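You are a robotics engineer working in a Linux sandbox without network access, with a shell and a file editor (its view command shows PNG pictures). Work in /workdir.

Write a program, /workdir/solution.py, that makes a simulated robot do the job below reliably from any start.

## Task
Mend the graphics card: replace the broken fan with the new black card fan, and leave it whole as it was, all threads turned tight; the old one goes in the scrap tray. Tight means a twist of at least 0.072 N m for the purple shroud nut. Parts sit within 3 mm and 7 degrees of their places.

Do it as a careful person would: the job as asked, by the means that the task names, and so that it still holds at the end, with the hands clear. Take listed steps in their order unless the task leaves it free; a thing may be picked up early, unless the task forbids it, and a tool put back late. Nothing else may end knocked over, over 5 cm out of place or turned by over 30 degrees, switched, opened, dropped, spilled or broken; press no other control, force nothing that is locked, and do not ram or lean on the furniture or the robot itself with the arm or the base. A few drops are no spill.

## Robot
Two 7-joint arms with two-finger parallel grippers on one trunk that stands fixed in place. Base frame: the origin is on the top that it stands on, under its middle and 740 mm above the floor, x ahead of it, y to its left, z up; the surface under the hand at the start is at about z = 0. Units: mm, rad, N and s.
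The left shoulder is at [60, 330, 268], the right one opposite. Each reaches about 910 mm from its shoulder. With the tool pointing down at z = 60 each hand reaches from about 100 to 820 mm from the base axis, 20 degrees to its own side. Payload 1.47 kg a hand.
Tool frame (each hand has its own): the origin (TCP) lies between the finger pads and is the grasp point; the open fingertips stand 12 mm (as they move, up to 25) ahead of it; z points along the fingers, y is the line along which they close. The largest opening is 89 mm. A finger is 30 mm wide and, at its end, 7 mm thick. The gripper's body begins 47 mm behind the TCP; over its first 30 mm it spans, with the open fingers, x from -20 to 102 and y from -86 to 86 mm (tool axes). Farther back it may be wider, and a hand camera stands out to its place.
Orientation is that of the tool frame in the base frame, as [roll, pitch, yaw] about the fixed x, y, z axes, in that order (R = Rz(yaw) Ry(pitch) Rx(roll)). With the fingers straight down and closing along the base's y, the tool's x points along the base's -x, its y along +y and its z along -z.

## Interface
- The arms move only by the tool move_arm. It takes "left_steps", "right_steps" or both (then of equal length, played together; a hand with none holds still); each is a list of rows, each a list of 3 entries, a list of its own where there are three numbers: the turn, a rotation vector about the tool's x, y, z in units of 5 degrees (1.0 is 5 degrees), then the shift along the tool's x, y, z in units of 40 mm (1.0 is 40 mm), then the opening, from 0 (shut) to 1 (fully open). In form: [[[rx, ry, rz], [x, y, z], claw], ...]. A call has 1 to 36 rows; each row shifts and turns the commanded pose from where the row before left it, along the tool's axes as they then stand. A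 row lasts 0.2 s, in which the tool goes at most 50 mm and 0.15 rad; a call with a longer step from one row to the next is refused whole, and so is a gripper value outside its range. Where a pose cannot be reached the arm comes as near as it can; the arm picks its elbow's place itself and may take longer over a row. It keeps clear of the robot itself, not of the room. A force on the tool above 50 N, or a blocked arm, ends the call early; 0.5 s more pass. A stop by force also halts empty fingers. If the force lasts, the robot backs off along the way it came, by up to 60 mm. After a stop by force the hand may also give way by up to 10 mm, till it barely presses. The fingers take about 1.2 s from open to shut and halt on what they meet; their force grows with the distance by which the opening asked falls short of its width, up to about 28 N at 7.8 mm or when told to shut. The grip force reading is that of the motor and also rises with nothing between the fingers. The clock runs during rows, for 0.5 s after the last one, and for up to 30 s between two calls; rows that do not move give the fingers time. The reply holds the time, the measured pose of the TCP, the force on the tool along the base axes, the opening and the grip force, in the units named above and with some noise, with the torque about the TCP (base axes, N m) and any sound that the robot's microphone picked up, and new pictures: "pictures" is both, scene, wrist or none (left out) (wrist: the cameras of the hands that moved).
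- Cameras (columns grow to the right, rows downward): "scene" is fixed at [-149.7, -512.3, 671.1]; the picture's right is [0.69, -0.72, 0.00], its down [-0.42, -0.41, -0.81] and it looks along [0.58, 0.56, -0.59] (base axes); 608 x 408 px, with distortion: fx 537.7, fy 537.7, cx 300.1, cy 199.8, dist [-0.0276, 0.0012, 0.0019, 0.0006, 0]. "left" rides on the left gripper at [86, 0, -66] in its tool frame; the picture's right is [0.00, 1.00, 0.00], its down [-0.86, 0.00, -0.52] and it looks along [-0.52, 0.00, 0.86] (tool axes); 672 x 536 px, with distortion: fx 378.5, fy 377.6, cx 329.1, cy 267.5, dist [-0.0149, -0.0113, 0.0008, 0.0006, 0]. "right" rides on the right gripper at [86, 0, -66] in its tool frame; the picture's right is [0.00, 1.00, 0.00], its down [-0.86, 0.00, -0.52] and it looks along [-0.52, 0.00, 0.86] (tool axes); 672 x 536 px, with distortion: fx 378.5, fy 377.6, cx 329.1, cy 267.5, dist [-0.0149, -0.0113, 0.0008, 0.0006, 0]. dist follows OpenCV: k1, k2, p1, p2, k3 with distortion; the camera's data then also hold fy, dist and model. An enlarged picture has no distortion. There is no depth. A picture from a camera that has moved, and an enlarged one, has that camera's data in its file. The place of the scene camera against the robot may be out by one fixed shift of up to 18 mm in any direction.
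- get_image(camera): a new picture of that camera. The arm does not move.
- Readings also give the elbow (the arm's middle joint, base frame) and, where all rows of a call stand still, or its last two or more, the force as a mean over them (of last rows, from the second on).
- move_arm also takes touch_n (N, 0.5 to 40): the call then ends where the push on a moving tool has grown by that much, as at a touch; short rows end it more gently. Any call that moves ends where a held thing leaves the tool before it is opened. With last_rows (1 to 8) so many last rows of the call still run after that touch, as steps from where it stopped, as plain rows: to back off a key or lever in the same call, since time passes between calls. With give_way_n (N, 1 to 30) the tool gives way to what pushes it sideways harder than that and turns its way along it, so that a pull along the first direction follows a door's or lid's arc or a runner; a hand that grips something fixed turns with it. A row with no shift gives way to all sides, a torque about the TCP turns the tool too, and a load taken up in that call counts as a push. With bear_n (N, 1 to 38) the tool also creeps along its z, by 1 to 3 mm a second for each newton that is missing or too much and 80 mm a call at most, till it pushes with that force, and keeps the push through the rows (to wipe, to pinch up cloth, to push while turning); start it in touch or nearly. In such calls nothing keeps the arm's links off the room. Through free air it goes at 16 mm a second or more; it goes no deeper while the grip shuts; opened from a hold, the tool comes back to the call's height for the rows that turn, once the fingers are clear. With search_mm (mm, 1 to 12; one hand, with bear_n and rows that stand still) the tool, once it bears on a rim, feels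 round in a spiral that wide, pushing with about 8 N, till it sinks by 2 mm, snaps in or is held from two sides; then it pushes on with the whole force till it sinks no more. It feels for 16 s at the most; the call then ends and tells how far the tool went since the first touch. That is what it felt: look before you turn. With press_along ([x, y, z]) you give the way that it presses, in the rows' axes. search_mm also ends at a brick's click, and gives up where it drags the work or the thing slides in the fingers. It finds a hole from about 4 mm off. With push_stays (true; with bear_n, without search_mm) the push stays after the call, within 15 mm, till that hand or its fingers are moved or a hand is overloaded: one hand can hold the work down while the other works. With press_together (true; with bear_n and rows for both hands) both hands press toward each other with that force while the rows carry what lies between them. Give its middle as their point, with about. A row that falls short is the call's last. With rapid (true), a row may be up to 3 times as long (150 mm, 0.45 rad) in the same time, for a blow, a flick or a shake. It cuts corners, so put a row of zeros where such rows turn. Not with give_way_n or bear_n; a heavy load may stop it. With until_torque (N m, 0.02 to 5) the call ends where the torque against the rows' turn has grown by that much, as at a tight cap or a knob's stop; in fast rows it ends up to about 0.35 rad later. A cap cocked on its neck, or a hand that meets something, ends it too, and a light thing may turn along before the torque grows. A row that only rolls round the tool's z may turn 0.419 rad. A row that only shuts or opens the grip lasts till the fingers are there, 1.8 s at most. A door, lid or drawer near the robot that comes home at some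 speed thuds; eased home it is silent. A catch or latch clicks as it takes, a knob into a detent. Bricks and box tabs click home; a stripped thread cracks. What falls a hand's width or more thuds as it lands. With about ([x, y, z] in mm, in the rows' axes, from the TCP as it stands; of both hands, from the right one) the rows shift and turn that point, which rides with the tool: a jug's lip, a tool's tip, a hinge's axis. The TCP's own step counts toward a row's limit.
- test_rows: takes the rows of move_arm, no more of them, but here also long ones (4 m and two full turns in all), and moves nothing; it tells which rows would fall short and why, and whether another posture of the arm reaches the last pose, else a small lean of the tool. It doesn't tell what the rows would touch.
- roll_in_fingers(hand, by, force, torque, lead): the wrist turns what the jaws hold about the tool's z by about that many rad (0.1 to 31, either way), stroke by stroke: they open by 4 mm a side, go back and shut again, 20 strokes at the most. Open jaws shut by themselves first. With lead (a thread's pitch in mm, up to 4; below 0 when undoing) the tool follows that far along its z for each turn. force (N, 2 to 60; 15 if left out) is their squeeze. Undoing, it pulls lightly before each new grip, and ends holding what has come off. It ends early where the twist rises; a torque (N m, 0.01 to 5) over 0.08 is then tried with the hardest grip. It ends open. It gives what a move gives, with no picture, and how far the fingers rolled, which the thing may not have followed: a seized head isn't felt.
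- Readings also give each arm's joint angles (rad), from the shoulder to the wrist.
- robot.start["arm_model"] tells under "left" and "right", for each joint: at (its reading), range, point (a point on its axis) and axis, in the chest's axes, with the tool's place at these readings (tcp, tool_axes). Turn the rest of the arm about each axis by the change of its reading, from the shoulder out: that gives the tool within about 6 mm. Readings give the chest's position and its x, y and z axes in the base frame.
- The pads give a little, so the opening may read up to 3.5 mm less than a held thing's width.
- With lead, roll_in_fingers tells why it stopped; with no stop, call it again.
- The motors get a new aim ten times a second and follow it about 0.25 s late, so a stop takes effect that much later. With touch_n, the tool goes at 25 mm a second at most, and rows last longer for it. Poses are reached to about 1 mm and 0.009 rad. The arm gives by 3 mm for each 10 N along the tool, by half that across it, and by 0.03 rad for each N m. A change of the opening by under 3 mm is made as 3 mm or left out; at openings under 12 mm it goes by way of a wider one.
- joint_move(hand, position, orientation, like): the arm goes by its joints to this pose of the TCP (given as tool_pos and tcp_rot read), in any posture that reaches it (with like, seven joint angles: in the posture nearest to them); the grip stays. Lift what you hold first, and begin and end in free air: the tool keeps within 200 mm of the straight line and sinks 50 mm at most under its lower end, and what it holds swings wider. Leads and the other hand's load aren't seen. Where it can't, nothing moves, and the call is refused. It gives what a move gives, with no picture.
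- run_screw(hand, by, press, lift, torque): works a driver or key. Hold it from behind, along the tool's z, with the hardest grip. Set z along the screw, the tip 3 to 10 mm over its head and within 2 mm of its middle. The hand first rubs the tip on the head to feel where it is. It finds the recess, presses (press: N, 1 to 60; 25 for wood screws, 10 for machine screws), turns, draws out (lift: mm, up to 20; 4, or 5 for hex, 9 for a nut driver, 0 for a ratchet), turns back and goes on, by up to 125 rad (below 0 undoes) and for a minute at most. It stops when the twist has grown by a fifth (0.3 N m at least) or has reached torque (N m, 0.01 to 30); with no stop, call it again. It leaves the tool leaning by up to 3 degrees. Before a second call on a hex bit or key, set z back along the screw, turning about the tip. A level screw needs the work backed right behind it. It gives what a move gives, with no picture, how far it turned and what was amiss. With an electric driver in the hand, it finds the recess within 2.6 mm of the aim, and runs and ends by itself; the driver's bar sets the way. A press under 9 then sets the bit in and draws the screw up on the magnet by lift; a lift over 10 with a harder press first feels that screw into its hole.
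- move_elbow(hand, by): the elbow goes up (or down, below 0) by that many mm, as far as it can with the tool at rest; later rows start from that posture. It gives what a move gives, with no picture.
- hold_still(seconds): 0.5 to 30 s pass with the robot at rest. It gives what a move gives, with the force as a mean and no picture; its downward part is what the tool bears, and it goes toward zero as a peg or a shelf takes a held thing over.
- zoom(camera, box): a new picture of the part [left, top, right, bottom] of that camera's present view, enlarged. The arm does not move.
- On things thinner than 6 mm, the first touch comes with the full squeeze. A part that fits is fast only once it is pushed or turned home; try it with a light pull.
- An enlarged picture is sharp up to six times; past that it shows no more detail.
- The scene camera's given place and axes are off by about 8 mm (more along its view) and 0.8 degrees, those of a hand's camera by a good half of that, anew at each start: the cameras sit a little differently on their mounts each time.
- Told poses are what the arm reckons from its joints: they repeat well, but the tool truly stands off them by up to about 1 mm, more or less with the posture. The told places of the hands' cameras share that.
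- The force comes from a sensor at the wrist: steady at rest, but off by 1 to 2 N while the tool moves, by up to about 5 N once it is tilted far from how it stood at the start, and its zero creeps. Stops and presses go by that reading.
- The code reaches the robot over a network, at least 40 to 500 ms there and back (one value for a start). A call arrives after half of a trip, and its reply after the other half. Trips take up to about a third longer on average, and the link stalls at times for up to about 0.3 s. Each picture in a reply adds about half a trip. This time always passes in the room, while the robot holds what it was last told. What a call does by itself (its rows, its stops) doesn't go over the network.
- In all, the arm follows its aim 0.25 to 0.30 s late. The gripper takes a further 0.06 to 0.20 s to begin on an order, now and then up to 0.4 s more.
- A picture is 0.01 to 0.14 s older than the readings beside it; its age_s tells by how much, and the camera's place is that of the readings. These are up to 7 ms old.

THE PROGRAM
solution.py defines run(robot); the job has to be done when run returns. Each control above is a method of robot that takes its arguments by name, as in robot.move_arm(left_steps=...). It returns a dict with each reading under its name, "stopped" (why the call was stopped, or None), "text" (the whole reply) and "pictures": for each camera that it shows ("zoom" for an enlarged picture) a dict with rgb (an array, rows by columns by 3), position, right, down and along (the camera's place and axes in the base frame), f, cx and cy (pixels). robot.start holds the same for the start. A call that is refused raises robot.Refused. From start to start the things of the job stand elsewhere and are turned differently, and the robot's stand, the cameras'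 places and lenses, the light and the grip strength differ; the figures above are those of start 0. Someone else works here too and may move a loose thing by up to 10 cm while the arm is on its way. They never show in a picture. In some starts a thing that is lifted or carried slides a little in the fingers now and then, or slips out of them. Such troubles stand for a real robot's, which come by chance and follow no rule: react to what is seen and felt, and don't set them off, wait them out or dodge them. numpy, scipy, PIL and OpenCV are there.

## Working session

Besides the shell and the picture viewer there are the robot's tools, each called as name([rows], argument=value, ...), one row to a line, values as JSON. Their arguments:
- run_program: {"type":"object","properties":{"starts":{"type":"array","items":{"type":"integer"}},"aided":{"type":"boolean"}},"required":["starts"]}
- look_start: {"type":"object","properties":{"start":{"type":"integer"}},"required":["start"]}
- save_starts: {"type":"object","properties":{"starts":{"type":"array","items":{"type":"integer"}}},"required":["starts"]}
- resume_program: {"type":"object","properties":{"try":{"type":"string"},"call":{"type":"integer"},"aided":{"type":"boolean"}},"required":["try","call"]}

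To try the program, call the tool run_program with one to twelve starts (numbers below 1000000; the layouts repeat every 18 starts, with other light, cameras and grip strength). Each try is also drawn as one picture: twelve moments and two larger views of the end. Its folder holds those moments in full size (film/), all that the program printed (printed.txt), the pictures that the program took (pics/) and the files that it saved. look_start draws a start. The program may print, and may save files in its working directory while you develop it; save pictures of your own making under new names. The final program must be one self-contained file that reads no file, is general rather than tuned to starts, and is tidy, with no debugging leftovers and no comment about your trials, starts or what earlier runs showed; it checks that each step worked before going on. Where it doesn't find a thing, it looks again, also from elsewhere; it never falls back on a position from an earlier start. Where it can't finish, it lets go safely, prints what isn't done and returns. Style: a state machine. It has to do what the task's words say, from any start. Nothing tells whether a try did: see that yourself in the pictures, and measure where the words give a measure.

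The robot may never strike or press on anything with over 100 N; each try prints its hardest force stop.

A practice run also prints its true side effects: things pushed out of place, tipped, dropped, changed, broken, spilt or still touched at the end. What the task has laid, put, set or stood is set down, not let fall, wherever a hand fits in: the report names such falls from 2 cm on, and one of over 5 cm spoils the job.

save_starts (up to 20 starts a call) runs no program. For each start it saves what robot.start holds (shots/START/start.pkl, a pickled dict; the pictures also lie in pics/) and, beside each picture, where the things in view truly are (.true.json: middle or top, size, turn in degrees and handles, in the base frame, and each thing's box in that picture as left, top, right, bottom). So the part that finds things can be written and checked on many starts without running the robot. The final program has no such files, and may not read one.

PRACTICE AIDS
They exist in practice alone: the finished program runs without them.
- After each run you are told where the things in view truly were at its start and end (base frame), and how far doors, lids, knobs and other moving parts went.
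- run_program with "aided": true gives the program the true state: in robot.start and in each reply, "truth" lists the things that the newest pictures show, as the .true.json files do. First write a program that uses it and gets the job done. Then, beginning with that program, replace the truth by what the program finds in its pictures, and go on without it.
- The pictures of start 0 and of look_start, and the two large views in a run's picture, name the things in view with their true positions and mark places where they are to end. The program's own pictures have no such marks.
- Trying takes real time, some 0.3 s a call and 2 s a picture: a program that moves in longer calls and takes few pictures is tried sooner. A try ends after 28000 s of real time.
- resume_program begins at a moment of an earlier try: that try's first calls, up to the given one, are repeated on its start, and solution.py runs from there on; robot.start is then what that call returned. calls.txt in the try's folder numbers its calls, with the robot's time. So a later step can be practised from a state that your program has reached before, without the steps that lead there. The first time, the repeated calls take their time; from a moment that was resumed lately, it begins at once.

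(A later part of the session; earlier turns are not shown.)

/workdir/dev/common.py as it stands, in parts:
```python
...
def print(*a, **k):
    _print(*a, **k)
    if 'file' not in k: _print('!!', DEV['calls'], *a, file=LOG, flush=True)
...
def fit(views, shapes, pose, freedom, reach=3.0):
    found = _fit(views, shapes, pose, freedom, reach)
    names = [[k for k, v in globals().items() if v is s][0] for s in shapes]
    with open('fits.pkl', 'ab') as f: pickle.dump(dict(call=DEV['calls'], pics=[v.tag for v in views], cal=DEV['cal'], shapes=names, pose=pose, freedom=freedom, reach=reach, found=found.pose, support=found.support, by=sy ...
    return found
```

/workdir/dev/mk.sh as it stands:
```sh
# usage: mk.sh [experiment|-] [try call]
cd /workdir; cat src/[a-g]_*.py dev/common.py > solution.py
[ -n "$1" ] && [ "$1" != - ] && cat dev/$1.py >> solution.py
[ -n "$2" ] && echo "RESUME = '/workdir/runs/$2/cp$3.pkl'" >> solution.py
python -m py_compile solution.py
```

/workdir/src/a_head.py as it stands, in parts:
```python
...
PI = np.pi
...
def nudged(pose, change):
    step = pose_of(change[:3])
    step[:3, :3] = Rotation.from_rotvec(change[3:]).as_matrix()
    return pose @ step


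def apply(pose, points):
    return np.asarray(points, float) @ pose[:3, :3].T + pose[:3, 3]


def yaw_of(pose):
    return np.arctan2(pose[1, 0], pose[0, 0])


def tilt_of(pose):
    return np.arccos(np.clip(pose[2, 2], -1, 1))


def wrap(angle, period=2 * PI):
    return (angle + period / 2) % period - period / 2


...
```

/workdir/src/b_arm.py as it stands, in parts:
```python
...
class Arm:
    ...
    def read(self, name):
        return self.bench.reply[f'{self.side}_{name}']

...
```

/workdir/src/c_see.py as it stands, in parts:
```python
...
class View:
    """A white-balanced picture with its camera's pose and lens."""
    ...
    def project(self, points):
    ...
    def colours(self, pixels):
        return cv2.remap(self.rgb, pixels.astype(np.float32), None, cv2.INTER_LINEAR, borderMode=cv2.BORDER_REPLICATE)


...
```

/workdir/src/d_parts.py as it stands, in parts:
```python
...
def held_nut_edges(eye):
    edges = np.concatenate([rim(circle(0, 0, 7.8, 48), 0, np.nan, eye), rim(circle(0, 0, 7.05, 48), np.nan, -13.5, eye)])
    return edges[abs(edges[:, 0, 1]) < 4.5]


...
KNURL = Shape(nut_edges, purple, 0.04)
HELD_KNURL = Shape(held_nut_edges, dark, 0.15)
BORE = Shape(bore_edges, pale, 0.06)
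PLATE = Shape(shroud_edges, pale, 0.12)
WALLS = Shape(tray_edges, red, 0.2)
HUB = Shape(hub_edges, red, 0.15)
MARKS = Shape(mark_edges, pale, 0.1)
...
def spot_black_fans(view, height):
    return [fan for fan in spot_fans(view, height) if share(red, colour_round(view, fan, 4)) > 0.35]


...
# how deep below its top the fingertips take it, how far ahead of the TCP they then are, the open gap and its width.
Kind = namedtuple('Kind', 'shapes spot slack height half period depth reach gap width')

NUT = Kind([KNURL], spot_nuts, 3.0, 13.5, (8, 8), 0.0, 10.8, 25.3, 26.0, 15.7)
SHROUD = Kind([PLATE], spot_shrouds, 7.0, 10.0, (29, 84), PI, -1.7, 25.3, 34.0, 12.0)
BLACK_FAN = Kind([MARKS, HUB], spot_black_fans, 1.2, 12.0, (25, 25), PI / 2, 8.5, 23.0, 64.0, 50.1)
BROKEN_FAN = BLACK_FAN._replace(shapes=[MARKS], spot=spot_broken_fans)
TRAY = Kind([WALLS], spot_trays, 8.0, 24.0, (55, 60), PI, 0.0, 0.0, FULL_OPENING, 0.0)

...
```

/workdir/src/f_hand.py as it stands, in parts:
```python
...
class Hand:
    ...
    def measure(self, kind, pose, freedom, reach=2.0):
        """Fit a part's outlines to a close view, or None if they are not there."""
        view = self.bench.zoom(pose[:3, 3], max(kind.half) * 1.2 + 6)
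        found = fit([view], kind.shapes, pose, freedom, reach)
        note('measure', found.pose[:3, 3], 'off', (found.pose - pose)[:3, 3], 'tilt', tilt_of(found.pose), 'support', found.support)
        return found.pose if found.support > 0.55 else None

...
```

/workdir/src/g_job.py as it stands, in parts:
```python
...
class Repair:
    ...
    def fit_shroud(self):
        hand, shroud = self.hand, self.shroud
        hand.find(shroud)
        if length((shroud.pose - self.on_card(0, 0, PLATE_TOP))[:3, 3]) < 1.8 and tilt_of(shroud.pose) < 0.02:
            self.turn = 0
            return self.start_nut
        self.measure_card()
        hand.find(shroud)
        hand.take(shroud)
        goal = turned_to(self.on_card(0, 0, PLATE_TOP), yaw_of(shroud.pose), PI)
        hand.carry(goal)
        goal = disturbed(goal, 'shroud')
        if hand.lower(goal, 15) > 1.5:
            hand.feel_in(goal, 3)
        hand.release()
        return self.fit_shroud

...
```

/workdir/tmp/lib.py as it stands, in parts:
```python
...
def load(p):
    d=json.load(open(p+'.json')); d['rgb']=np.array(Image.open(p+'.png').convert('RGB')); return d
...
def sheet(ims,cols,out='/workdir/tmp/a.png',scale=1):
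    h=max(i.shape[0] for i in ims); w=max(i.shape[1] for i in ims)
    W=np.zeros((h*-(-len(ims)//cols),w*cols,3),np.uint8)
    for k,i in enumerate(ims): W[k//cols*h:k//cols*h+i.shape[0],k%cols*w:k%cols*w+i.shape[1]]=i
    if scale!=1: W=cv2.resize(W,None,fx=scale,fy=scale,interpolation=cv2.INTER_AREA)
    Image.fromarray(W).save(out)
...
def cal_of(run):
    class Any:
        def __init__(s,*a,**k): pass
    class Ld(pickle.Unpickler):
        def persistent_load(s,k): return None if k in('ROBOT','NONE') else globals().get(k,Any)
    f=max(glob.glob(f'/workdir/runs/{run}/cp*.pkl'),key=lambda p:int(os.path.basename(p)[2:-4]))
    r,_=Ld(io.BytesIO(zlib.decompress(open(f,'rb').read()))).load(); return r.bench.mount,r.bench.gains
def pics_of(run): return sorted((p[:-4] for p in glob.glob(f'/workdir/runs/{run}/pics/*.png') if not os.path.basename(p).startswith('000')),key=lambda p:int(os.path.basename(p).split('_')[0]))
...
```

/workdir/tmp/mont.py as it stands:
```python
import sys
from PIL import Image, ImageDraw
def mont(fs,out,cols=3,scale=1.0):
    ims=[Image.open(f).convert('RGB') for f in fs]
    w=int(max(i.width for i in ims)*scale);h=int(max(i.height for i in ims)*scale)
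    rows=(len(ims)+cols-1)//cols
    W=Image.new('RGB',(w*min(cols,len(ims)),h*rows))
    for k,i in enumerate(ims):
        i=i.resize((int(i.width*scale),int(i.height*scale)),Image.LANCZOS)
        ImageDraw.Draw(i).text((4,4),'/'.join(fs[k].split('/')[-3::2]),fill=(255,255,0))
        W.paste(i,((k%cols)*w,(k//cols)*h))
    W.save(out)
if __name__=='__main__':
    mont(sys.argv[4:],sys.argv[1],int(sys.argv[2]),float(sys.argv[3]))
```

```bash
cd /workdir && ls runs/020_start38 && cat runs/020_start38/log.txt | cut -c1-220 | head -150
```

```text
calls.txt
cp0.pkl
cp110.pkl
cp118.pkl
cp152.pkl
cp160.pkl
cp194.pkl
cp202.pkl
cp217.pkl
cp220.pkl
cp238.pkl
cp244.pkl
cp285.pkl
cp31.pkl
cp332.pkl
cp34.pkl
cp341.pkl
cp364.pkl
cp375.pkl
cp386.pkl
cp397.pkl
cp4.pkl
cp408.pkl
cp68.pkl
cp76.pkl
film
film.png
log.txt
pics
printed.txt
solution.py
trace.txt
== clear_view turn 0 call 0 t 0.0
== find_card turn 0 call 4 t 9.1
   31 mount [3.32 -1.30 6.83] scatter 0.082 9
== find_parts turn 0 call 31 t 57.8
   34 sight shroud [230.85 0.26 45.50] off [1.39 1.40 0.50] tilt 0.034 support 0.589
   34 card [230.85 0.26 0.00] 0.001 tray [215.69 225.18 24.00] fan [368.34 -23.61 12.00]
== undo_nut turn 0 call 34 t 63.5
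   36 measure [209.30 -76.23 58.50] off [-0.67 -0.47 -0.00] tilt 0.000 support 1.000
   61 tug 7 -2.250 15.200
   66 tug 8 -0.240 15.600
   68 measure [208.46 -75.51 64.95] off [-0.94 0.19 -0.05] tilt 0.000 support 0.375
   68 grip [-0.03 -0.01 14.20] opening 15.600
== park_nut turn 0 call 68 t 152.8
   69 park nut [210.00 -160.00 13.50]
   72 measure [211.63 -158.86 79.28] off [1.53 1.43 -0.22] tilt 0.088 support 0.484
   74 lowered [0.51 0.03 0.50] [0.10 -0.10 0.00]
== undo_nut turn 1 call 76 t 166.8
   78 measure [251.68 -76.65 58.50] off [-0.28 -0.95 -0.00] tilt 0.000 support 0.984
   103 tug 7 -4.450 14.700
   108 tug 8 -0.350 15.200
   110 measure [250.44 -76.34 65.19] off [-1.26 0.26 -0.11] tilt 0.001 support 0.406
   110 grip [-0.03 -0.05 14.20] opening 15.200
== park_nut turn 1 call 110 t 258.6
   111 park nut [255.00 -160.00 13.50]
   114 measure [256.18 -159.22 78.75] off [1.21 1.10 -0.35] tilt 0.115 support 0.500
   116 lowered [0.67 0.47 1.00] [-0.30 -0.30 0.20]
== undo_nut turn 2 call 118 t 272.8
   120 measure [251.79 75.48 58.50] off [0.05 -0.81 -0.00] tilt 0.000 support 1.000
   145 tug 7 -2.330 14.700
   150 tug 8 0.140 15.200
   152 measure [251.21 75.48 65.06] off [-0.49 -0.12 -0.04] tilt 0.000 support 0.453
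   152 grip [0.00 -0.05 14.20] opening 15.200
== park_nut turn 2 call 152 t 363.4
   153 park nut [305.00 150.00 13.50]
   156 measure [305.04 151.05 80.26] off [0.73 1.23 0.36] tilt 0.107 support 0.484
   158 lowered [-0.39 0.23 0.30] [-0.30 -0.80 0.60]
== undo_nut turn 3 call 160 t 377.2
   162 measure [209.75 75.47 58.50] off [0.01 -0.76 -0.00] tilt 0.000 support 0.969
   187 tug 7 -1.900 15.200
   192 tug 8 0.080 15.600
   194 measure [209.38 75.76 65.13] off [-0.32 0.16 0.03] tilt 0.000 support 0.453
   194 grip [-0.00 -0.02 14.20] opening 15.600
== park_nut turn 3 call 194 t 467.1
   195 park nut [140.00 135.00 13.50]
   198 measure [140.31 137.23 79.26] off [0.38 1.73 -0.04] tilt 0.110 support 0.516
   200 lowered [0.40 0.07 0.20] [-0.30 -0.30 0.80]
== lift_shroud turn 4 call 202 t 480.6
   205 sight shroud [231.50 -0.54 45.35] off [0.64 -0.80 -0.15] tilt 0.018 support 0.715
   209 measure [231.61 0.08 45.40] off [0.11 0.62 0.06] tilt 0.013 support 0.538
   209 grip [0.20 0.73 25.95] opening 12.100
   210 park shroud [115.00 0.00 10.00]
   213 measure [114.69 -0.37 74.09] off [-0.37 0.27 -0.36] tilt 0.006 support 0.563
   213 slid [-0.36 0.27 -0.36] [0.00 -0.01 -0.01]
   215 lowered [-0.34 0.46 0.86] [-0.40 0.10 0.60]
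== lift_shroud turn 4 call 217 t 502.3
   220 sight shroud [115.24 0.96 10.44] off [0.58 0.50 -0.41] tilt 0.021 support 0.709
== scrap_fan turn 4 call 220 t 504.4
   224 sight scrap tray [214.93 230.22 23.80] off [-0.76 5.04 -0.20] tilt 0.002 support 1.000
   227 sight broken fan [230.91 -36.47 41.99] off [1.45 0.67 -0.01] tilt 0.002 support 1.000
   231 measure [230.91 -36.31 41.99] off [-0.00 0.16 0.00] tilt 0.002 support 1.000
   231 grip [0.49 0.18 14.81] opening 49.900
   234 measure [214.38 229.53 78.11] off [-0.03 -0.47 0.02] tilt 0.001 support 1.000
   234 slid [-0.47 0.03 0.02] [0.00 -0.00 0.00]
   236 lowered [0.17 -0.41 0.49] [-0.90 -0.10 0.70]
== scrap_fan turn 4 call 238 t 533.1
   241 sight scrap tray [214.66 230.40 23.93] off [-0.27 0.18 0.13] tilt 0.002 support 1.000
   244 sight broken fan [214.84 229.62 16.51] off [-0.26 -0.19 0.02] tilt 0.001 support 1.000
== seat_fan turn 4 call 244 t 543.7
   250 card [0.15 -0.74 0.00] -0.000 support 0.729
   253 sight new fan [367.27 -24.67 12.44] off [-1.06 -1.05 0.44] tilt 0.003 support 0.400
   254 sight new fan [230.49 35.12 40.94] off [-137.85 58.74 28.94] tilt 0.002 support 1.000
   254 sight new fan [259.47 27.61 98.18] off [-108.87 51.23 86.18] tilt 0.340 support 0.300
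   254 sight new fan [367.26 -24.68 12.17] off [-1.08 -1.06 0.17] tilt 0.001 support 0.484
   255 sight new fan [367.29 -24.67 12.17] off [-1.04 -1.05 0.17] tilt 0.001 support 0.484
   256 sight new fan [367.22 -24.76 12.16] off [-1.12 -1.14 0.16] tilt 0.000 support 0.478
   257 sight new fan [367.19 -24.74 12.13] off [-1.15 -1.13 0.13] tilt 0.000 support 0.429
   258 sight new fan [368.34 -23.61 12.00] off [0.00 0.00 0.00] tilt 0.000 support 0.000
   259 sight new fan [368.34 -23.61 12.00] off [0.00 0.00 0.00] tilt 0.000 support 0.000
   260 sight new fan [368.34 -23.61 12.00] off [0.00 0.00 0.00] tilt 0.000 support 0.000
   261 sight new fan [368.34 -23.61 12.00] off [0.00 0.00 0.00] tilt 0.000 support 0.000
   264 sight new fan [367.17 -24.76 12.52] off [-1.17 -1.15 0.52] tilt 0.004 support 0.400
   265 sight new fan [230.63 35.09 41.23] off [-137.70 58.71 29.23] tilt 0.008 support 1.000
   265 sight new fan [368.34 -23.61 12.00] off [0.00 0.00 0.00] tilt 0.000 support 0.000
   266 sight new fan [368.34 -23.61 12.00] off [0.00 0.00 0.00] tilt 0.000 support 0.000
   267 sight new fan [368.34 -23.61 12.00] off [0.00 0.00 0.00] tilt 0.000 support 0.000
   268 sight new fan [368.34 -23.61 12.00] off [0.00 0.00 0.00] tilt 0.000 support 0.000
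   269 sight new fan [368.34 -23.61 12.00] off [0.00 0.00 0.00] tilt 0.000 support 0.000
   270 sight new fan [231.13 34.86 42.78] off [-137.21 58.48 30.78] tilt 0.009 support 1.000
   270 sight new fan [368.34 -23.61 12.00] off [0.00 0.00 0.00] tilt 0.000 support 0.000
   271 sight new fan [368.34 -23.61 12.00] off [0.00 0.00 0.00] tilt 0.000 support 0.000
   272 sight new fan [368.34 -23.61 12.00] off [0.00 0.00 0.00] tilt 0.000 support 0.000
   275 sight new fan [367.37 -24.92 12.18] off [-0.97 -1.31 0.18] tilt 0.002 support 0.400
   276 sight new fan [368.34 -23.61 12.00] off [0.00 0.00 0.00] tilt 0.000 support 0.000
   277 sight new fan [368.34 -23.61 12.00] off [0.00 0.00 0.00] tilt 0.000 support 0.000
   278 sight new fan [368.34 -23.61 12.00] off [0.00 0.00 0.00] tilt 0.000 support 0.000
   279 sight new fan [368.34 -23.61 12.00] off [0.00 0.00 0.00] tilt 0.000 support 0.000
   280 sight new fan [368.34 -23.61 12.00] off [0.00 0.00 0.00] tilt 0.000 support 0.000
   281 sight new fan [231.07 34.67 42.04] off [-137.27 58.28 30.04] tilt 0.007 support 1.000
   281 sight new fan [368.34 -23.61 12.00] off [0.00 0.00 0.00] tilt 0.000 support 0.000
   282 sight new fan [368.34 -23.61 12.00] off [0.00 0.00 0.00] tilt 0.000 support 0.000
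   283 sight new fan [368.34 -23.61 12.00] off [0.00 0.00 0.00] tilt 0.000 support 0.000
!! 283 seat_fan: the new fan was not found
== seat_fan turn 4 call 285 t 587.6
   291 card [-0.17 0.21 0.00] 0.003 support 0.708
   294 sight new fan [367.66 -24.37 12.37] off [-0.68 -0.76 0.37] tilt 0.005 support 0.400
   295 sight new fan [231.22 35.33 41.81] off [-137.12 58.95 29.81] tilt 0.005 support 1.000
   295 sight new fan [367.68 -24.41 12.15] off [-0.66 -0.79 0.15] tilt 0.000 support 0.484
   296 sight new fan [367.69 -24.41 12.08] off [-0.65 -0.79 0.08] tilt 0.001 support 0.517
   297 sight new fan [367.61 -24.47 12.10] off [-0.73 -0.86 0.10] tilt 0.000 support 0.478
   298 sight new fan [367.61 -24.43 12.11] off [-0.73 -0.81 0.11] tilt 0.000 support 0.429
   299 sight new fan [368.34 -23.61 12.00] off [0.00 0.00 0.00] tilt 0.000 support 0.000
   300 sight new fan [368.34 -23.61 12.00] off [0.00 0.00 0.00] tilt 0.000 support 0.000
   301 sight new fan [368.34 -23.61 12.00] off [0.00 0.00 0.00] tilt 0.000 support 0.000
   302 sight new fan [368.34 -23.61 12.00] off [0.00 0.00 0.00] tilt 0.000 support 0.000
   305 sight new fan [367.30 -24.63 12.48] off [-1.04 -1.01 0.48] tilt 0.003 support 0.400
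   306 sight new fan [230.73 35.24 41.10] off [-137.61 58.85 29.10] tilt 0.003 support 1.000
   306 sight new fan [368.34 -23.61 12.00] off [0.00 0.00 0.00] tilt 0.000 support 0.000
   307 sight new fan [368.34 -23.61 12.00] off [0.00 0.00 0.00] tilt 0.000 support 0.000
   308 sight new fan [368.34 -23.61 12.00] off [0.00 0.00 0.00] tilt 0.000 support 0.000
   309 sight new fan [368.34 -23.61 12.00] off [0.00 0.00 0.00] tilt 0.000 support 0.000
   310 sight new fan [368.34 -23.61 12.00] off [0.00 0.00 0.00] tilt 0.000 support 0.000
   311 sight new fan [230.79 35.22 41.06] off [-137.55 58.84 29.06] tilt 0.003 support 1.000
   311 sight new fan [368.34 -23.61 12.00] off [0.00 0.00 0.00] tilt 0.000 support 0.000
   312 sight new fan [368.34 -23.61 12.00] off [0.00 0.00 0.00] tilt 0.000 support 0.000
   313 sight new fan [368.34 -23.61 12.00] off [0.00 0.00 0.00] tilt 0.000 support 0.000
   316 sight new fan [367.77 -24.70 11.85] off [-0.56 -1.09 -0.15] tilt 0.125 support 0.938
   320 sight new fan [366.98 -24.26 12.29] off [-0.79 0.45 0.44] tilt 0.003 support 1.000
   324 measure [367.78 -23.80 12.36] off [0.80 0.46 0.06] tilt 0.003 support 1.000
   324 grip [-0.42 0.13 14.54] opening 49.900
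   327 measure [231.08 -36.15 78.30] off [-0.17 0.29 -0.06] tilt 0.003 support 1.000
   327 slid [0.29 0.17 -0.06] [-0.00 0.00 -0.00]
   329 lowered [0.30 0.42 2.25] [-0.70 -0.70 0.10]
   330 STOP stopped in row 1 (right hand): it sank and bears again, or is held from two sides; the commanded pose is now t [229.3, -36.4, 56.8]
   330 felt [-1.57 -0.55 0.26] [-0.56 -0.42 5.77] ['clock: 660.2', 'the right tool went since the first touch: [-1.8, -1.0, -2.2]', 'stopped in row 1 (right hand): it sank and bears again, or is held from two sides; the 
== seat_fan turn 4 call 332 t 663.5
   338 card [-1.17 0.19 0.00] 0.004 support 0.760
   341 sight new fan [229.34 -36.62 42.12] off [-0.03 0.20 -0.14] tilt 0.002 support 1.000
== fit_shroud turn 4 call 341 t 678.4
   344 sight shroud [114.99 1.30 10.69] off [-0.26 0.33 0.24] tilt 0.023 support 0.728
   350 card [0.07 -0.19 0.00] -0.001 support 0.734
   353 sight shroud [115.42 1.31 10.75] off [0.43 0.01 0.06] tilt 0.023 support 0.715
   357 measure [115.09 1.39 10.57] off [-0.33 0.08 -0.18] tilt 0.014 support 0.576
   357 grip [-0.06 -0.43 27.13] opening 12.100
   360 measure [230.02 -0.74 75.70] off [-0.00 -0.18 -0.07] tilt 0.008 support 0.589
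   360 slid [-0.00 -0.18 -0.07] [-0.01 -0.00 0.00]
   362 lowered [0.77 0.25 0.88] [-0.50 -0.20 0.40]
== fit_shroud turn 4 call 364 t 715.2
   367 sight shroud [230.45 -0.61 45.58] off [-0.05 -0.59 -0.29] tilt 0.027 support 0.766
   373 card [1.22 1.04 -0.00] -0.014 support 0.036
!! 373 fit_shroud: the card could not be made out
```

```bash
cd /workdir && python - <<'E'
import re
def sub(f,a,b):
    s=open(f).read(); assert s.count(a)==1,(f,a,s.count(a)); open(f,'w').write(s.replace(a,b))
d='src/d_parts.py'
sub(d,"np.nan, -13.5, eye)])","np.nan, -12.4, eye)])")
sub(d,"'shapes spot slack height half period depth reach gap width'","'shapes held_shapes spot slack height half period depth reach gap width'")
sub(d,"Kind([KNURL], spot_nuts","Kind([KNURL], [HELD_KNURL, BORE], spot_nuts")
sub(d,"Kind([PLATE], spot_shrouds","Kind([PLATE], [PLATE], spot_shrouds")
sub(d,"Kind([MARKS, HUB], spot_black_fans","Kind([MARKS, HUB], [MARKS, HUB], spot_black_fans")
sub(d,"_replace(shapes=[MARKS], spot","_replace(shapes=[MARKS], held_shapes=[MARKS], spot")
sub(d,"Kind([WALLS], spot_trays","Kind([WALLS], [], spot_trays")
f='src/f_hand.py'
sub(f,"fit([view], kind.shapes, pose, freedom, reach)","fit([view], kind.held_shapes if self.held else kind.shapes, pose, freedom, reach)")
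sub('src/g_job.py',"tilt_of(shroud.pose) < 0.02","tilt_of(shroud.pose) < 0.035")
E
sh dev/mk.sh - 020_start38 364; sed -n 360,368p runs/020_start38/calls.txt | cut -c1-200; ls runs | tail -3
```

```text
360 707.9 s zoom
361 709.3 s move_arm
362 712.4 s move_arm
363 713.9 s move_arm
364 715.2 s move_arm
365 715.5 s test_rows
366 717.4 s move_arm
367 717.7 s zoom
368 721.9 s move_arm
018_start46
019_start38
020_start38
```

resume_program(try="020_start38", call=364)

```text
start 38: the program ran to its end; ended at 844 s after 50 calls; force stops 0; side effects: none; picture: runs/021_start38/film.png
truly, at the start (base frame, mm): black card fan middle [230.0, 36.0, 36.0], turned -90.0 degrees; black card fan middle [367.0, -24.0, 6.0], turned 139.0 degrees; white fan shroud middle [230.0, 0.0, 45.0], turned -90.0 degrees; purple shroud nut middle [209.0, 76.0, 52.0], turned -90.0 degrees; purple shroud nut middle [251.0, 76.0, 52.0], turned -90.0 degrees; purple shroud nut middle [209.0, -76.0, 52.0], turned -90.0 degrees; purple shroud nut middle [251.0, -76.0, 52.0], turned -90.0 degrees; broken fan middle [230.0, -36.0, 36.0], turned -90.0 degrees; scrap tray top [215.0, 230.0, 4.0], turned -90.0 degrees; graphics card leaflet middle [517.0, -47.0, 133.0], turned -90.0 degrees; twin fan card middle [230.0, 0.0, 34.0], turned -90.0 degrees; scrap tray middle [215.0, 230.0, 12.0], turned -90.0 degrees; blue controller card middle [290.0, 463.0, 36.0], turned -90.0 degrees; yellow backup module middle [180.0, 445.0, 20.0], turned -90.0 degrees
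truly, at the end (base frame, mm): black card fan middle [230.0, 36.0, 36.0], turned -90.0 degrees; black card fan middle [229.0, -37.0, 36.0], turned 90.0 degrees; white fan shroud middle [230.0, -1.0, 45.0], turned -90.0 degrees; purple shroud nut middle [140.0, 134.0, 7.0], turned 1.0 degrees; purple shroud nut middle [304.0, 150.0, 7.0], turned -8.0 degrees; purple shroud nut middle [209.0, -76.0, 52.0], turned 101.0 degrees; purple shroud nut middle [255.0, -160.0, 7.0], turned -30.0 degrees; broken fan middle [215.0, 229.0, 10.0], turned -90.0 degrees; scrap tray top [215.0, 230.0, 4.0], turned -90.0 degrees; twin fan card middle [230.0, 0.0, 34.0], turned -90.0 degrees; graphics card leaflet middle [517.0, -47.0, 133.0], turned -90.0 degrees; blue controller card middle [290.0, 463.0, 36.0], turned -90.0 degrees; white air filter middle [265.0, 560.0, 35.0], turned -90.0 degrees; white air filter middle [315.0, 560.0, 35.0], turned -90.0 degrees; yellow backup module middle [180.0, 445.0, 20.0], turned -90.0 degrees; scrap tray middle [215.0, 230.0, 12.0], turned -90.0 degrees
EXCEPTION TypeError("unsupported operand type(s) for -: 'float' and 'NoneType'")
```

```bash
cd /workdir; cat runs/021_start38/log.txt | cut -c1-220 | head -150
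```

```text
== fit_shroud turn 4 call 364 t 715.2
   367 sight shroud [229.97 -0.24 45.46] off [-0.54 -0.22 -0.41] tilt 0.010 support 0.775
== start_nut turn 0 call 367 t 717.4
   370 sight nut [210.73 -160.06 13.50] off [0.22 -0.10 -0.00] tilt 0.000 support 0.984
   374 measure [210.95 -160.10 13.49] off [0.22 -0.04 -0.01] tilt 0.000 support 0.750
   374 grip [-0.03 -0.01 14.51] opening 15.600
   377 measure [209.91 -76.46 78.91] off [0.45 -0.03 0.12] tilt 0.002 support 1.000
   377 slid [-0.43 0.12 0.12] [0.00 -0.00 0.00]
   378 stud [0.05 -0.16 -0.00] 0.583
   380 lowered [0.94 0.36 4.99] [-0.40 -0.20 0.40]
   381 STOP stopped in row 1 (right hand): it sank and bears again, or is held from two sides; the commanded pose is now t [206.4, -75.8, 77.6]
   381 felt [-2.19 0.58 0.49] [-0.88 -0.52 5.71] ['clock: 744.8', 'the right tool went since the first touch: [-3.3, 0.0, -4.5]', 'stopped in row 1 (right hand): it sank and bears again, or is held from two sides; the co
== tighten_nut turn 0 call 381 t 744.8
   383 stroke 0 -4.590 [0.08, -0.2, 0.01] [3.30 -1.20 0.50] 14.700 False
   386 stroke 1 -4.590 [0.03, -0.12, 0.02] [2.30 -2.10 0.90] 14.700 False
   389 stroke 2 -4.590 [0.07, -0.09, 0.01] [2.30 -1.90 0.70] 14.700 False
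   392 stroke 3 -4.590 [0.03, -0.24, 0.01] [3.70 -2.90 1.00] 14.700 False
   395 stroke 4 -4.590 [0.07, -0.2, 0.02] [3.70 -2.70 1.40] 14.700 False
   398 stroke 5 -4.590 [0.13, -0.27, 0.01] [4.50 -2.70 0.90] 14.700 False
   401 stroke 6 -4.590 [0.05, -0.26, 0.01] [4.70 -2.90 1.20] 14.700 False
   404 stroke 7 -4.590 [0.1, -0.16, 0.02] [2.80 -1.70 0.40] 14.700 False
   407 stroke 8 -0.362 [0.05, -0.11, -0.08] [-0.40 -0.50 0.40] 14.700 True
   408 twist 0.140 14.700
   410 measure [206.60 -75.64 60.27] off [0.06 0.20 1.77] tilt 0.000 support 0.531
== start_nut turn 1 call 411 t 838.2
   414 sight nut [255.68 -159.64 13.50] off [0.01 -0.11 -0.00] tilt 0.000 support 1.000
Traceback (most recent call last):
  File "solution.py", line 1251, in run
    if RESUME: drive(*restore(Spy(robot), RESUME))
               ~~~~~^^^^^^^^^^^^^^^^^^^^^^^^^^^^^^
  File "solution.py", line 1194, in drive
    state = state()
  File "solution.py", line 1137, in start_nut
    self.find_nut(nut)
    ~~~~~~~~~~~~~^^^^^
  File "solution.py", line 1058, in find_nut
    self.hand.find(nut, lambda pose: any(length((pose - other.pose)[:2, 3]) < 12 for other in self.nuts if other is not nut))
    ~~~~~~~~~~~~~~^^^^^^^^^^^^^^^^^^^^^^^^^^^^^^^^^^^^^^^^^^^^^^^^^^^^^^^^^^^^^^^^^^^^^^^^^^^^^^^^^^^^^^^^^^^^^^^^^^^^^^^^^^^
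  File "solution.py", line 829, in find
    if part.lost or not self.examine(part, others):
                        ~~~~~~~~~~~~^^^^^^^^^^^^^^
  File "solution.py", line 800, in examine
    pose = self.pick_out(part, self.bench.zoom(part.place, max(kind.half) * 1.3 + 15), part.place, others)
  File "solution.py", line 788, in pick_out
    if found.support > 0.55 and -4 < found.pose[2, 3] - kind.height < 65 and not others(found.pose):
                                                                                 ~~~~~~^^^^^^^^^^^^
  File "solution.py", line 1058, in <lambda>
    self.hand.find(nut, lambda pose: any(length((pose - other.pose)[:2, 3]) < 12 for other in self.nuts if other is not nut))
                                     ~~~^^^^^^^^^^^^^^^^^^^^^^^^^^^^^^^^^^^^^^^^^^^^^^^^^^^^^^^^^^^^^^^^^^^^^^^^^^^^^^^^^^^^
  File "solution.py", line 1058, in <genexpr>
    self.hand.find(nut, lambda pose: any(length((pose - other.pose)[:2, 3]) < 12 for other in self.nuts if other is not nut))
                                                 ~~~~~^~~~~~~~~~~~
TypeError: unsupported operand type(s) for -: 'float' and 'NoneType'
!! 414 EXCEPTION TypeError("unsupported operand type(s) for -: 'float' and 'NoneType'")
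```

```bash
cd /workdir && ls runs/020_start38/pics | wc -l && python - <<'E'
exec(open('tmp/lib.py').read())
P=pics_of('020_start38'); print(len(P)); print([os.path.basename(p) for p in P[-40:]])
Q=pics_of('021_start38'); print([os.path.basename(p) for p in Q])
E
cat runs/021_start38/printed.txt | head -20; cat runs/021_start38/trace.txt | cut -c1-230 | sed -n 8,24p
```

```text
268
131
['367_zoom', '370_zoom', '378_zoom', '379_zoom', '381_zoom', '382_zoom', '385_zoom', '388_zoom', '390_zoom', '391_zoom', '393_zoom', '394_zoom', '398_zoom', '402_zoom', '405_zoom', '412_zoom', '414_zoom', '415_zoom', '417_zoom', '418_zoom', '423_zoom', '426_zoom', '427_zoom', '429_zoom', '430_zoom', '435_zoom', '437_zoom', '438_zoom', '440_zoom', '441_zoom', '446_zoom', '448_zoom', '449_zoom', '451_zoom', '452_zoom', '458_zoom', '460_zoom', '461_zoom', '463_zoom', '464_zoom']
['413_zoom', '416_zoom', '420_zoom', '424_zoom', '425_zoom', '459_zoom', '463_zoom']
EXCEPTION TypeError("unsupported operand type(s) for -: 'float' and 'NoneType'")
379 move_arm 737.2 [208.9, -76.9, 84.8] [1.192, -0.34, -0.171, 2.843, -0.099, 0.639, -2.222] [50.1, -378.8, 561.0] 15.6 [-0.4, -0.1, 0.3] [0.01, -0.06, 0.01]
380 move_arm 738.6 [209.6, -76.0, 82.1] [1.194, -0.326, -0.171, 2.843, -0.098, 0.625, -2.224] [51.9, -375.0, 562.1] 15.6 [-0.4, -0.2, 0.4] [0.01, -0.06, 0.01]
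381 move_arm 744.8 [206.4, -75.8, 77.6] [1.192, -0.318, -0.157, 2.854, -0.099, 0.602, -2.196] [51.8, -372.1, 563.0] 15.2 [-0.88, -0.52, 5.71] [0.06, -0.04, -0.09]
382 move_arm 746.2 [207.2, -76.1, 77.2] [1.194, -0.319, -0.162, 2.859, -0.103, 0.593, -2.218] [52.0, -372.9, 562.0] 15.6 [1.4, -1.8, 2.2] [0.04, -0.09, -0.24]
383 move_arm 752.3 [207.8, -77.0, 76.9] [0.457, -0.38, 0.661, 2.845, 0.382, 0.635, 2.012] [-17.1, -331.9, 556.2] 14.7 [3.3, -1.2, 0.5] [0.08, -0.2, 0.01]
384 move_arm 755.9 [206.1, -75.3, 76.7] [1.169, -0.316, -0.134, 2.857, -0.073, 0.593, -2.248] [50.0, -371.0, 562.8] 24.0 [-0.5, -0.4, 0.3] [0.05, -0.08, 0.01]
385 move_arm 757.8 [207.2, -75.8, 76.9] [1.168, -0.309, -0.136, 2.848, -0.072, 0.604, -2.248] [51.1, -369.0, 563.0] 15.2 [-0.4, -1.3, 0.4] [0.04, -0.05, 0.02]
386 move_arm 762.8 [208.4, -76.5, 76.4] [0.44, -0.375, 0.675, 2.84, 0.389, 0.639, 2.018] [-17.1, -330.1, 556.0] 14.7 [2.3, -2.1, 0.9] [0.03, -0.12, 0.02]
387 move_arm 766.3 [207.2, -75.6, 76.3] [1.196, -0.311, -0.162, 2.852, -0.096, 0.597, -2.227] [52.9, -370.0, 562.9] 24.0 [-0.4, -0.6, 0.3] [0.08, -0.06, 0.0]
388 move_arm 768.4 [207.0, -76.0, 76.1] [1.194, -0.311, -0.161, 2.854, -0.096, 0.597, -2.224] [52.9, -371.1, 563.0] 15.6 [-0.5, -0.3, 0.4] [0.03, -0.09, 0.01]
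389 move_arm 773.0 [208.0, -76.8, 75.7] [0.466, -0.372, 0.651, 2.845, 0.379, 0.628, 2.025] [-15.0, -331.9, 556.1] 14.7 [2.3, -1.9, 0.7] [0.07, -0.09, 0.01]
390 move_arm 776.5 [206.0, -76.0, 75.8] [1.171, -0.311, -0.138, 2.857, -0.075, 0.593, -2.248] [51.1, -370.1, 562.8] 24.0 [-0.4, -0.2, 0.2] [0.01, -0.06, 0.01]
391 move_arm 778.4 [206.9, -76.5, 75.6] [1.169, -0.311, -0.138, 2.857, -0.075, 0.593, -2.246] [51.1, -370.1, 562.8] 15.6 [0.0, -0.1, 0.2] [0.06, -0.08, 0.01]
392 move_arm 783.4 [207.7, -76.9, 75.6] [0.475, -0.37, 0.644, 2.847, 0.365, 0.625, 2.04] [-14.0, -333.0, 556.0] 14.7 [3.7, -2.9, 1.0] [0.03, -0.24, 0.01]
393 move_arm 787.5 [206.6, -75.9, 75.6] [1.178, -0.309, -0.147, 2.854, -0.077, 0.595, -2.244] [52.0, -368.9, 563.1] 24.0 [-0.6, -0.5, 0.2] [0.05, -0.1, 0.0]
394 move_arm 789.3 [206.5, -75.8, 75.5] [1.178, -0.307, -0.145, 2.854, -0.075, 0.595, -2.239] [52.0, -368.9, 563.1] 15.2 [-0.5, -0.4, 0.2] [0.05, -0.09, 0.02]
395 move_arm 795.0 [207.6, -77.5, 75.4] [0.459, -0.375, 0.661, 2.848, 0.384, 0.627, 2.03] [-16.1, -332.1, 555.7] 14.7 [3.7, -2.7, 1.4] [0.07, -0.2, 0.02]
```

```bash
cd /workdir && cat runs/021_start38/trace.txt | cut -c1-230 | awk '{print}' | sed -n 33,42p | sed 's/\] \[[^]]*\] \[[^]]*\]/]/' ; python tmp/mont.py tmp/a.png 3 0.75 runs/020_start38/pics/{402,405,385}_zoom.png runs/021_start38/pics/{424,425,459}_zoom.png
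```

```text
404 move_arm 826.8 [207.7, -76.7, 73.3] 14.7 [2.8, -1.7, 0.4] [0.1, -0.16, 0.02]
405 move_arm 830.6 [206.7, -76.1, 73.2] 24.0 [-0.6, 0.0, 0.2] [0.0, -0.09, 0.01]
406 move_arm 832.3 [207.0, -76.1, 73.2] 15.2 [-0.4, 0.0, 0.1] [0.01, -0.1, 0.02]
407 move_arm 833.6 [207.0, -75.6, 73.2] 14.7 [-0.4, -0.5, 0.4] [0.05, -0.11, -0.08]
408 move_arm 835.1 [207.0, -75.3, 73.2] 14.7 [-0.37, -0.22, 0.4] [0.0, -0.06, 0.14]
409 move_arm 836.6 [207.0, -75.3, 73.1] 26.0 [-0.46, -0.25, 0.2] [0.02, -0.11, 0.02]
411 move_arm 838.2 [206.1, -76.7, 104.6] 26.0 [-0.7, -0.1, 0.0] [-0.01, -0.09, 0.0]
413 move_arm 843.6 [255.6, -159.4, 108.5] 26.0 [-0.53, -0.55, 0.2] [0.03, -0.1, 0.01]
```

View /workdir/tmp/a.png

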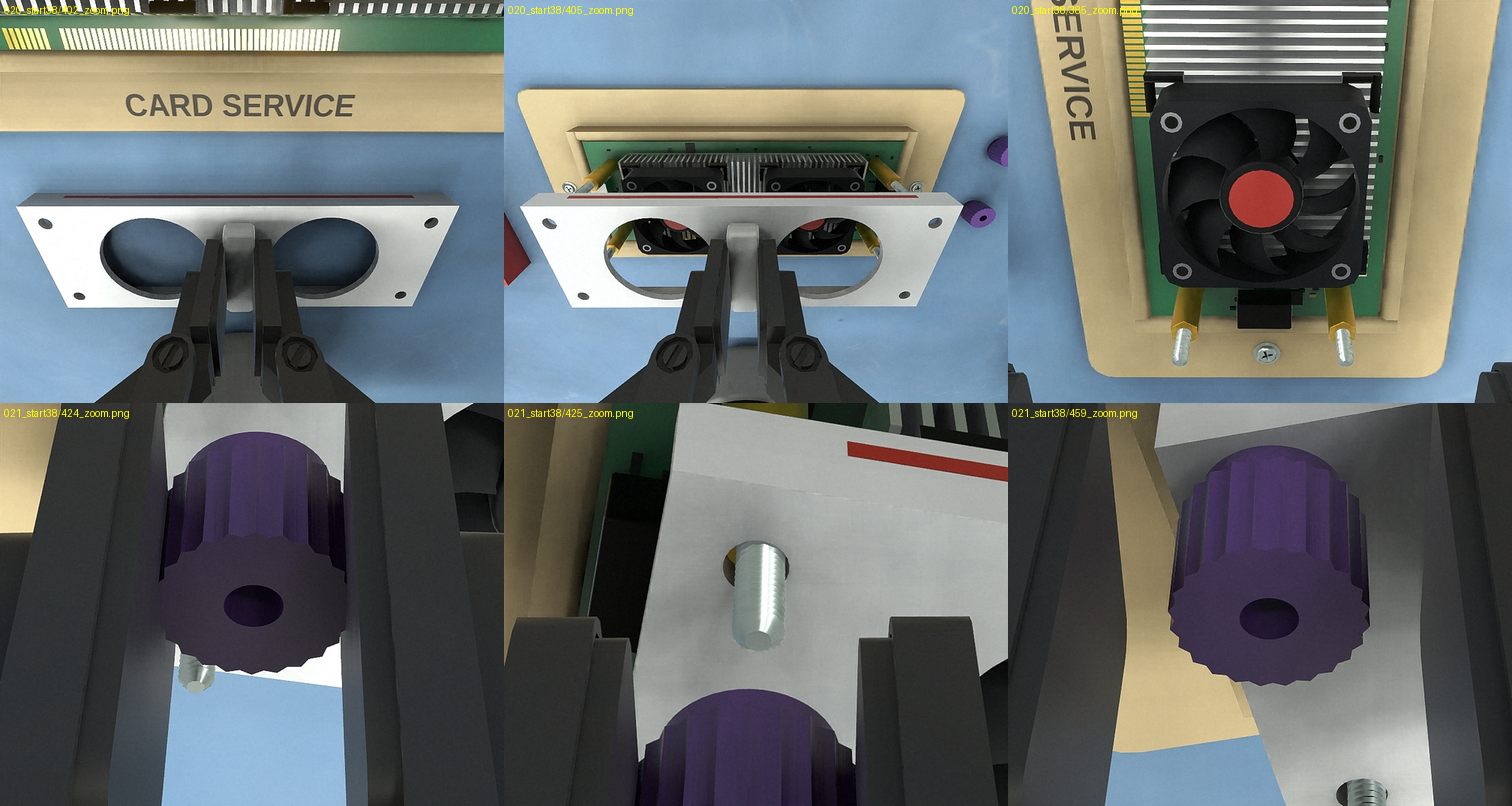

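```bash
cd /workdir && cat > tmp/t12.py <<'E'
exec(open('tmp/lib.py').read())
run='020_start38'; cal=cal_of(run); P={os.path.basename(p):p for p in pics_of(run)}
def top(view,pose,depth,half=28,k=7):
    s=np.arange(-half,half,1/k); g=np.stack([*np.meshgrid(s,-s),np.full((len(s),)*2,-depth)],-1)
    return np.clip(255*(view.colours(view.project(apply(pose,g)))/1.2)**.55,0,255).astype(np.uint8)
ims=[]
for n,p in P.items():
    k=int(n.split('_')[0])
    if not 355<k<392: continue
    v=View(load(p),*cal)
    for h in (12,42,78):
      for g in spot_black_fans(v,h):
        f=fit([v],[MARKS,HUB],g,[5,5,5,.1,.1,.1],1.2)
        if f.support>.8 and abs(f.pose[2,3]-h)<8:
            yaw=np.radians(139) if f.pose[0,3]>300 else -PI/2
            pose=nudged(f.pose,[0,0,0,0,0,(yaw-yaw_of(f.pose))-wrap(yaw-yaw_of(f.pose),PI/2)])
            print(n,pose[:3,3],np.degrees(yaw_of(pose)),apply(np.linalg.inv(pose),v.eye)); ims.append(top(v,pose,2))
sheet(ims[:12],4)
E
python tmp/t12.py; python tmp/mont.py tmp/b.png 2 1.2 shots/2/pics/*scene*.png runs/020_start38/pics/$(ls runs/020_start38/pics | grep png | sort -n | sed -n 4p)
```

```text
359_zoom [367.77 -24.7   11.85] 139.02210854049974 [ 16.36   7.34 414.01]
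363_zoom [366.98 -24.26  12.3 ] 138.6901911739395 [ 82.    -3.06 155.09]
367_zoom [367.77 -23.78  12.38] 138.45208538924493 [83.15 -3.27 75.09]
370_zoom [231.06 -36.16  78.29] -89.69604884095641 [-83.13   3.31  75.11]
385_zoom [229.34 -36.61  42.14] -89.89476889229171 [-83.06   2.91 155.68]
```

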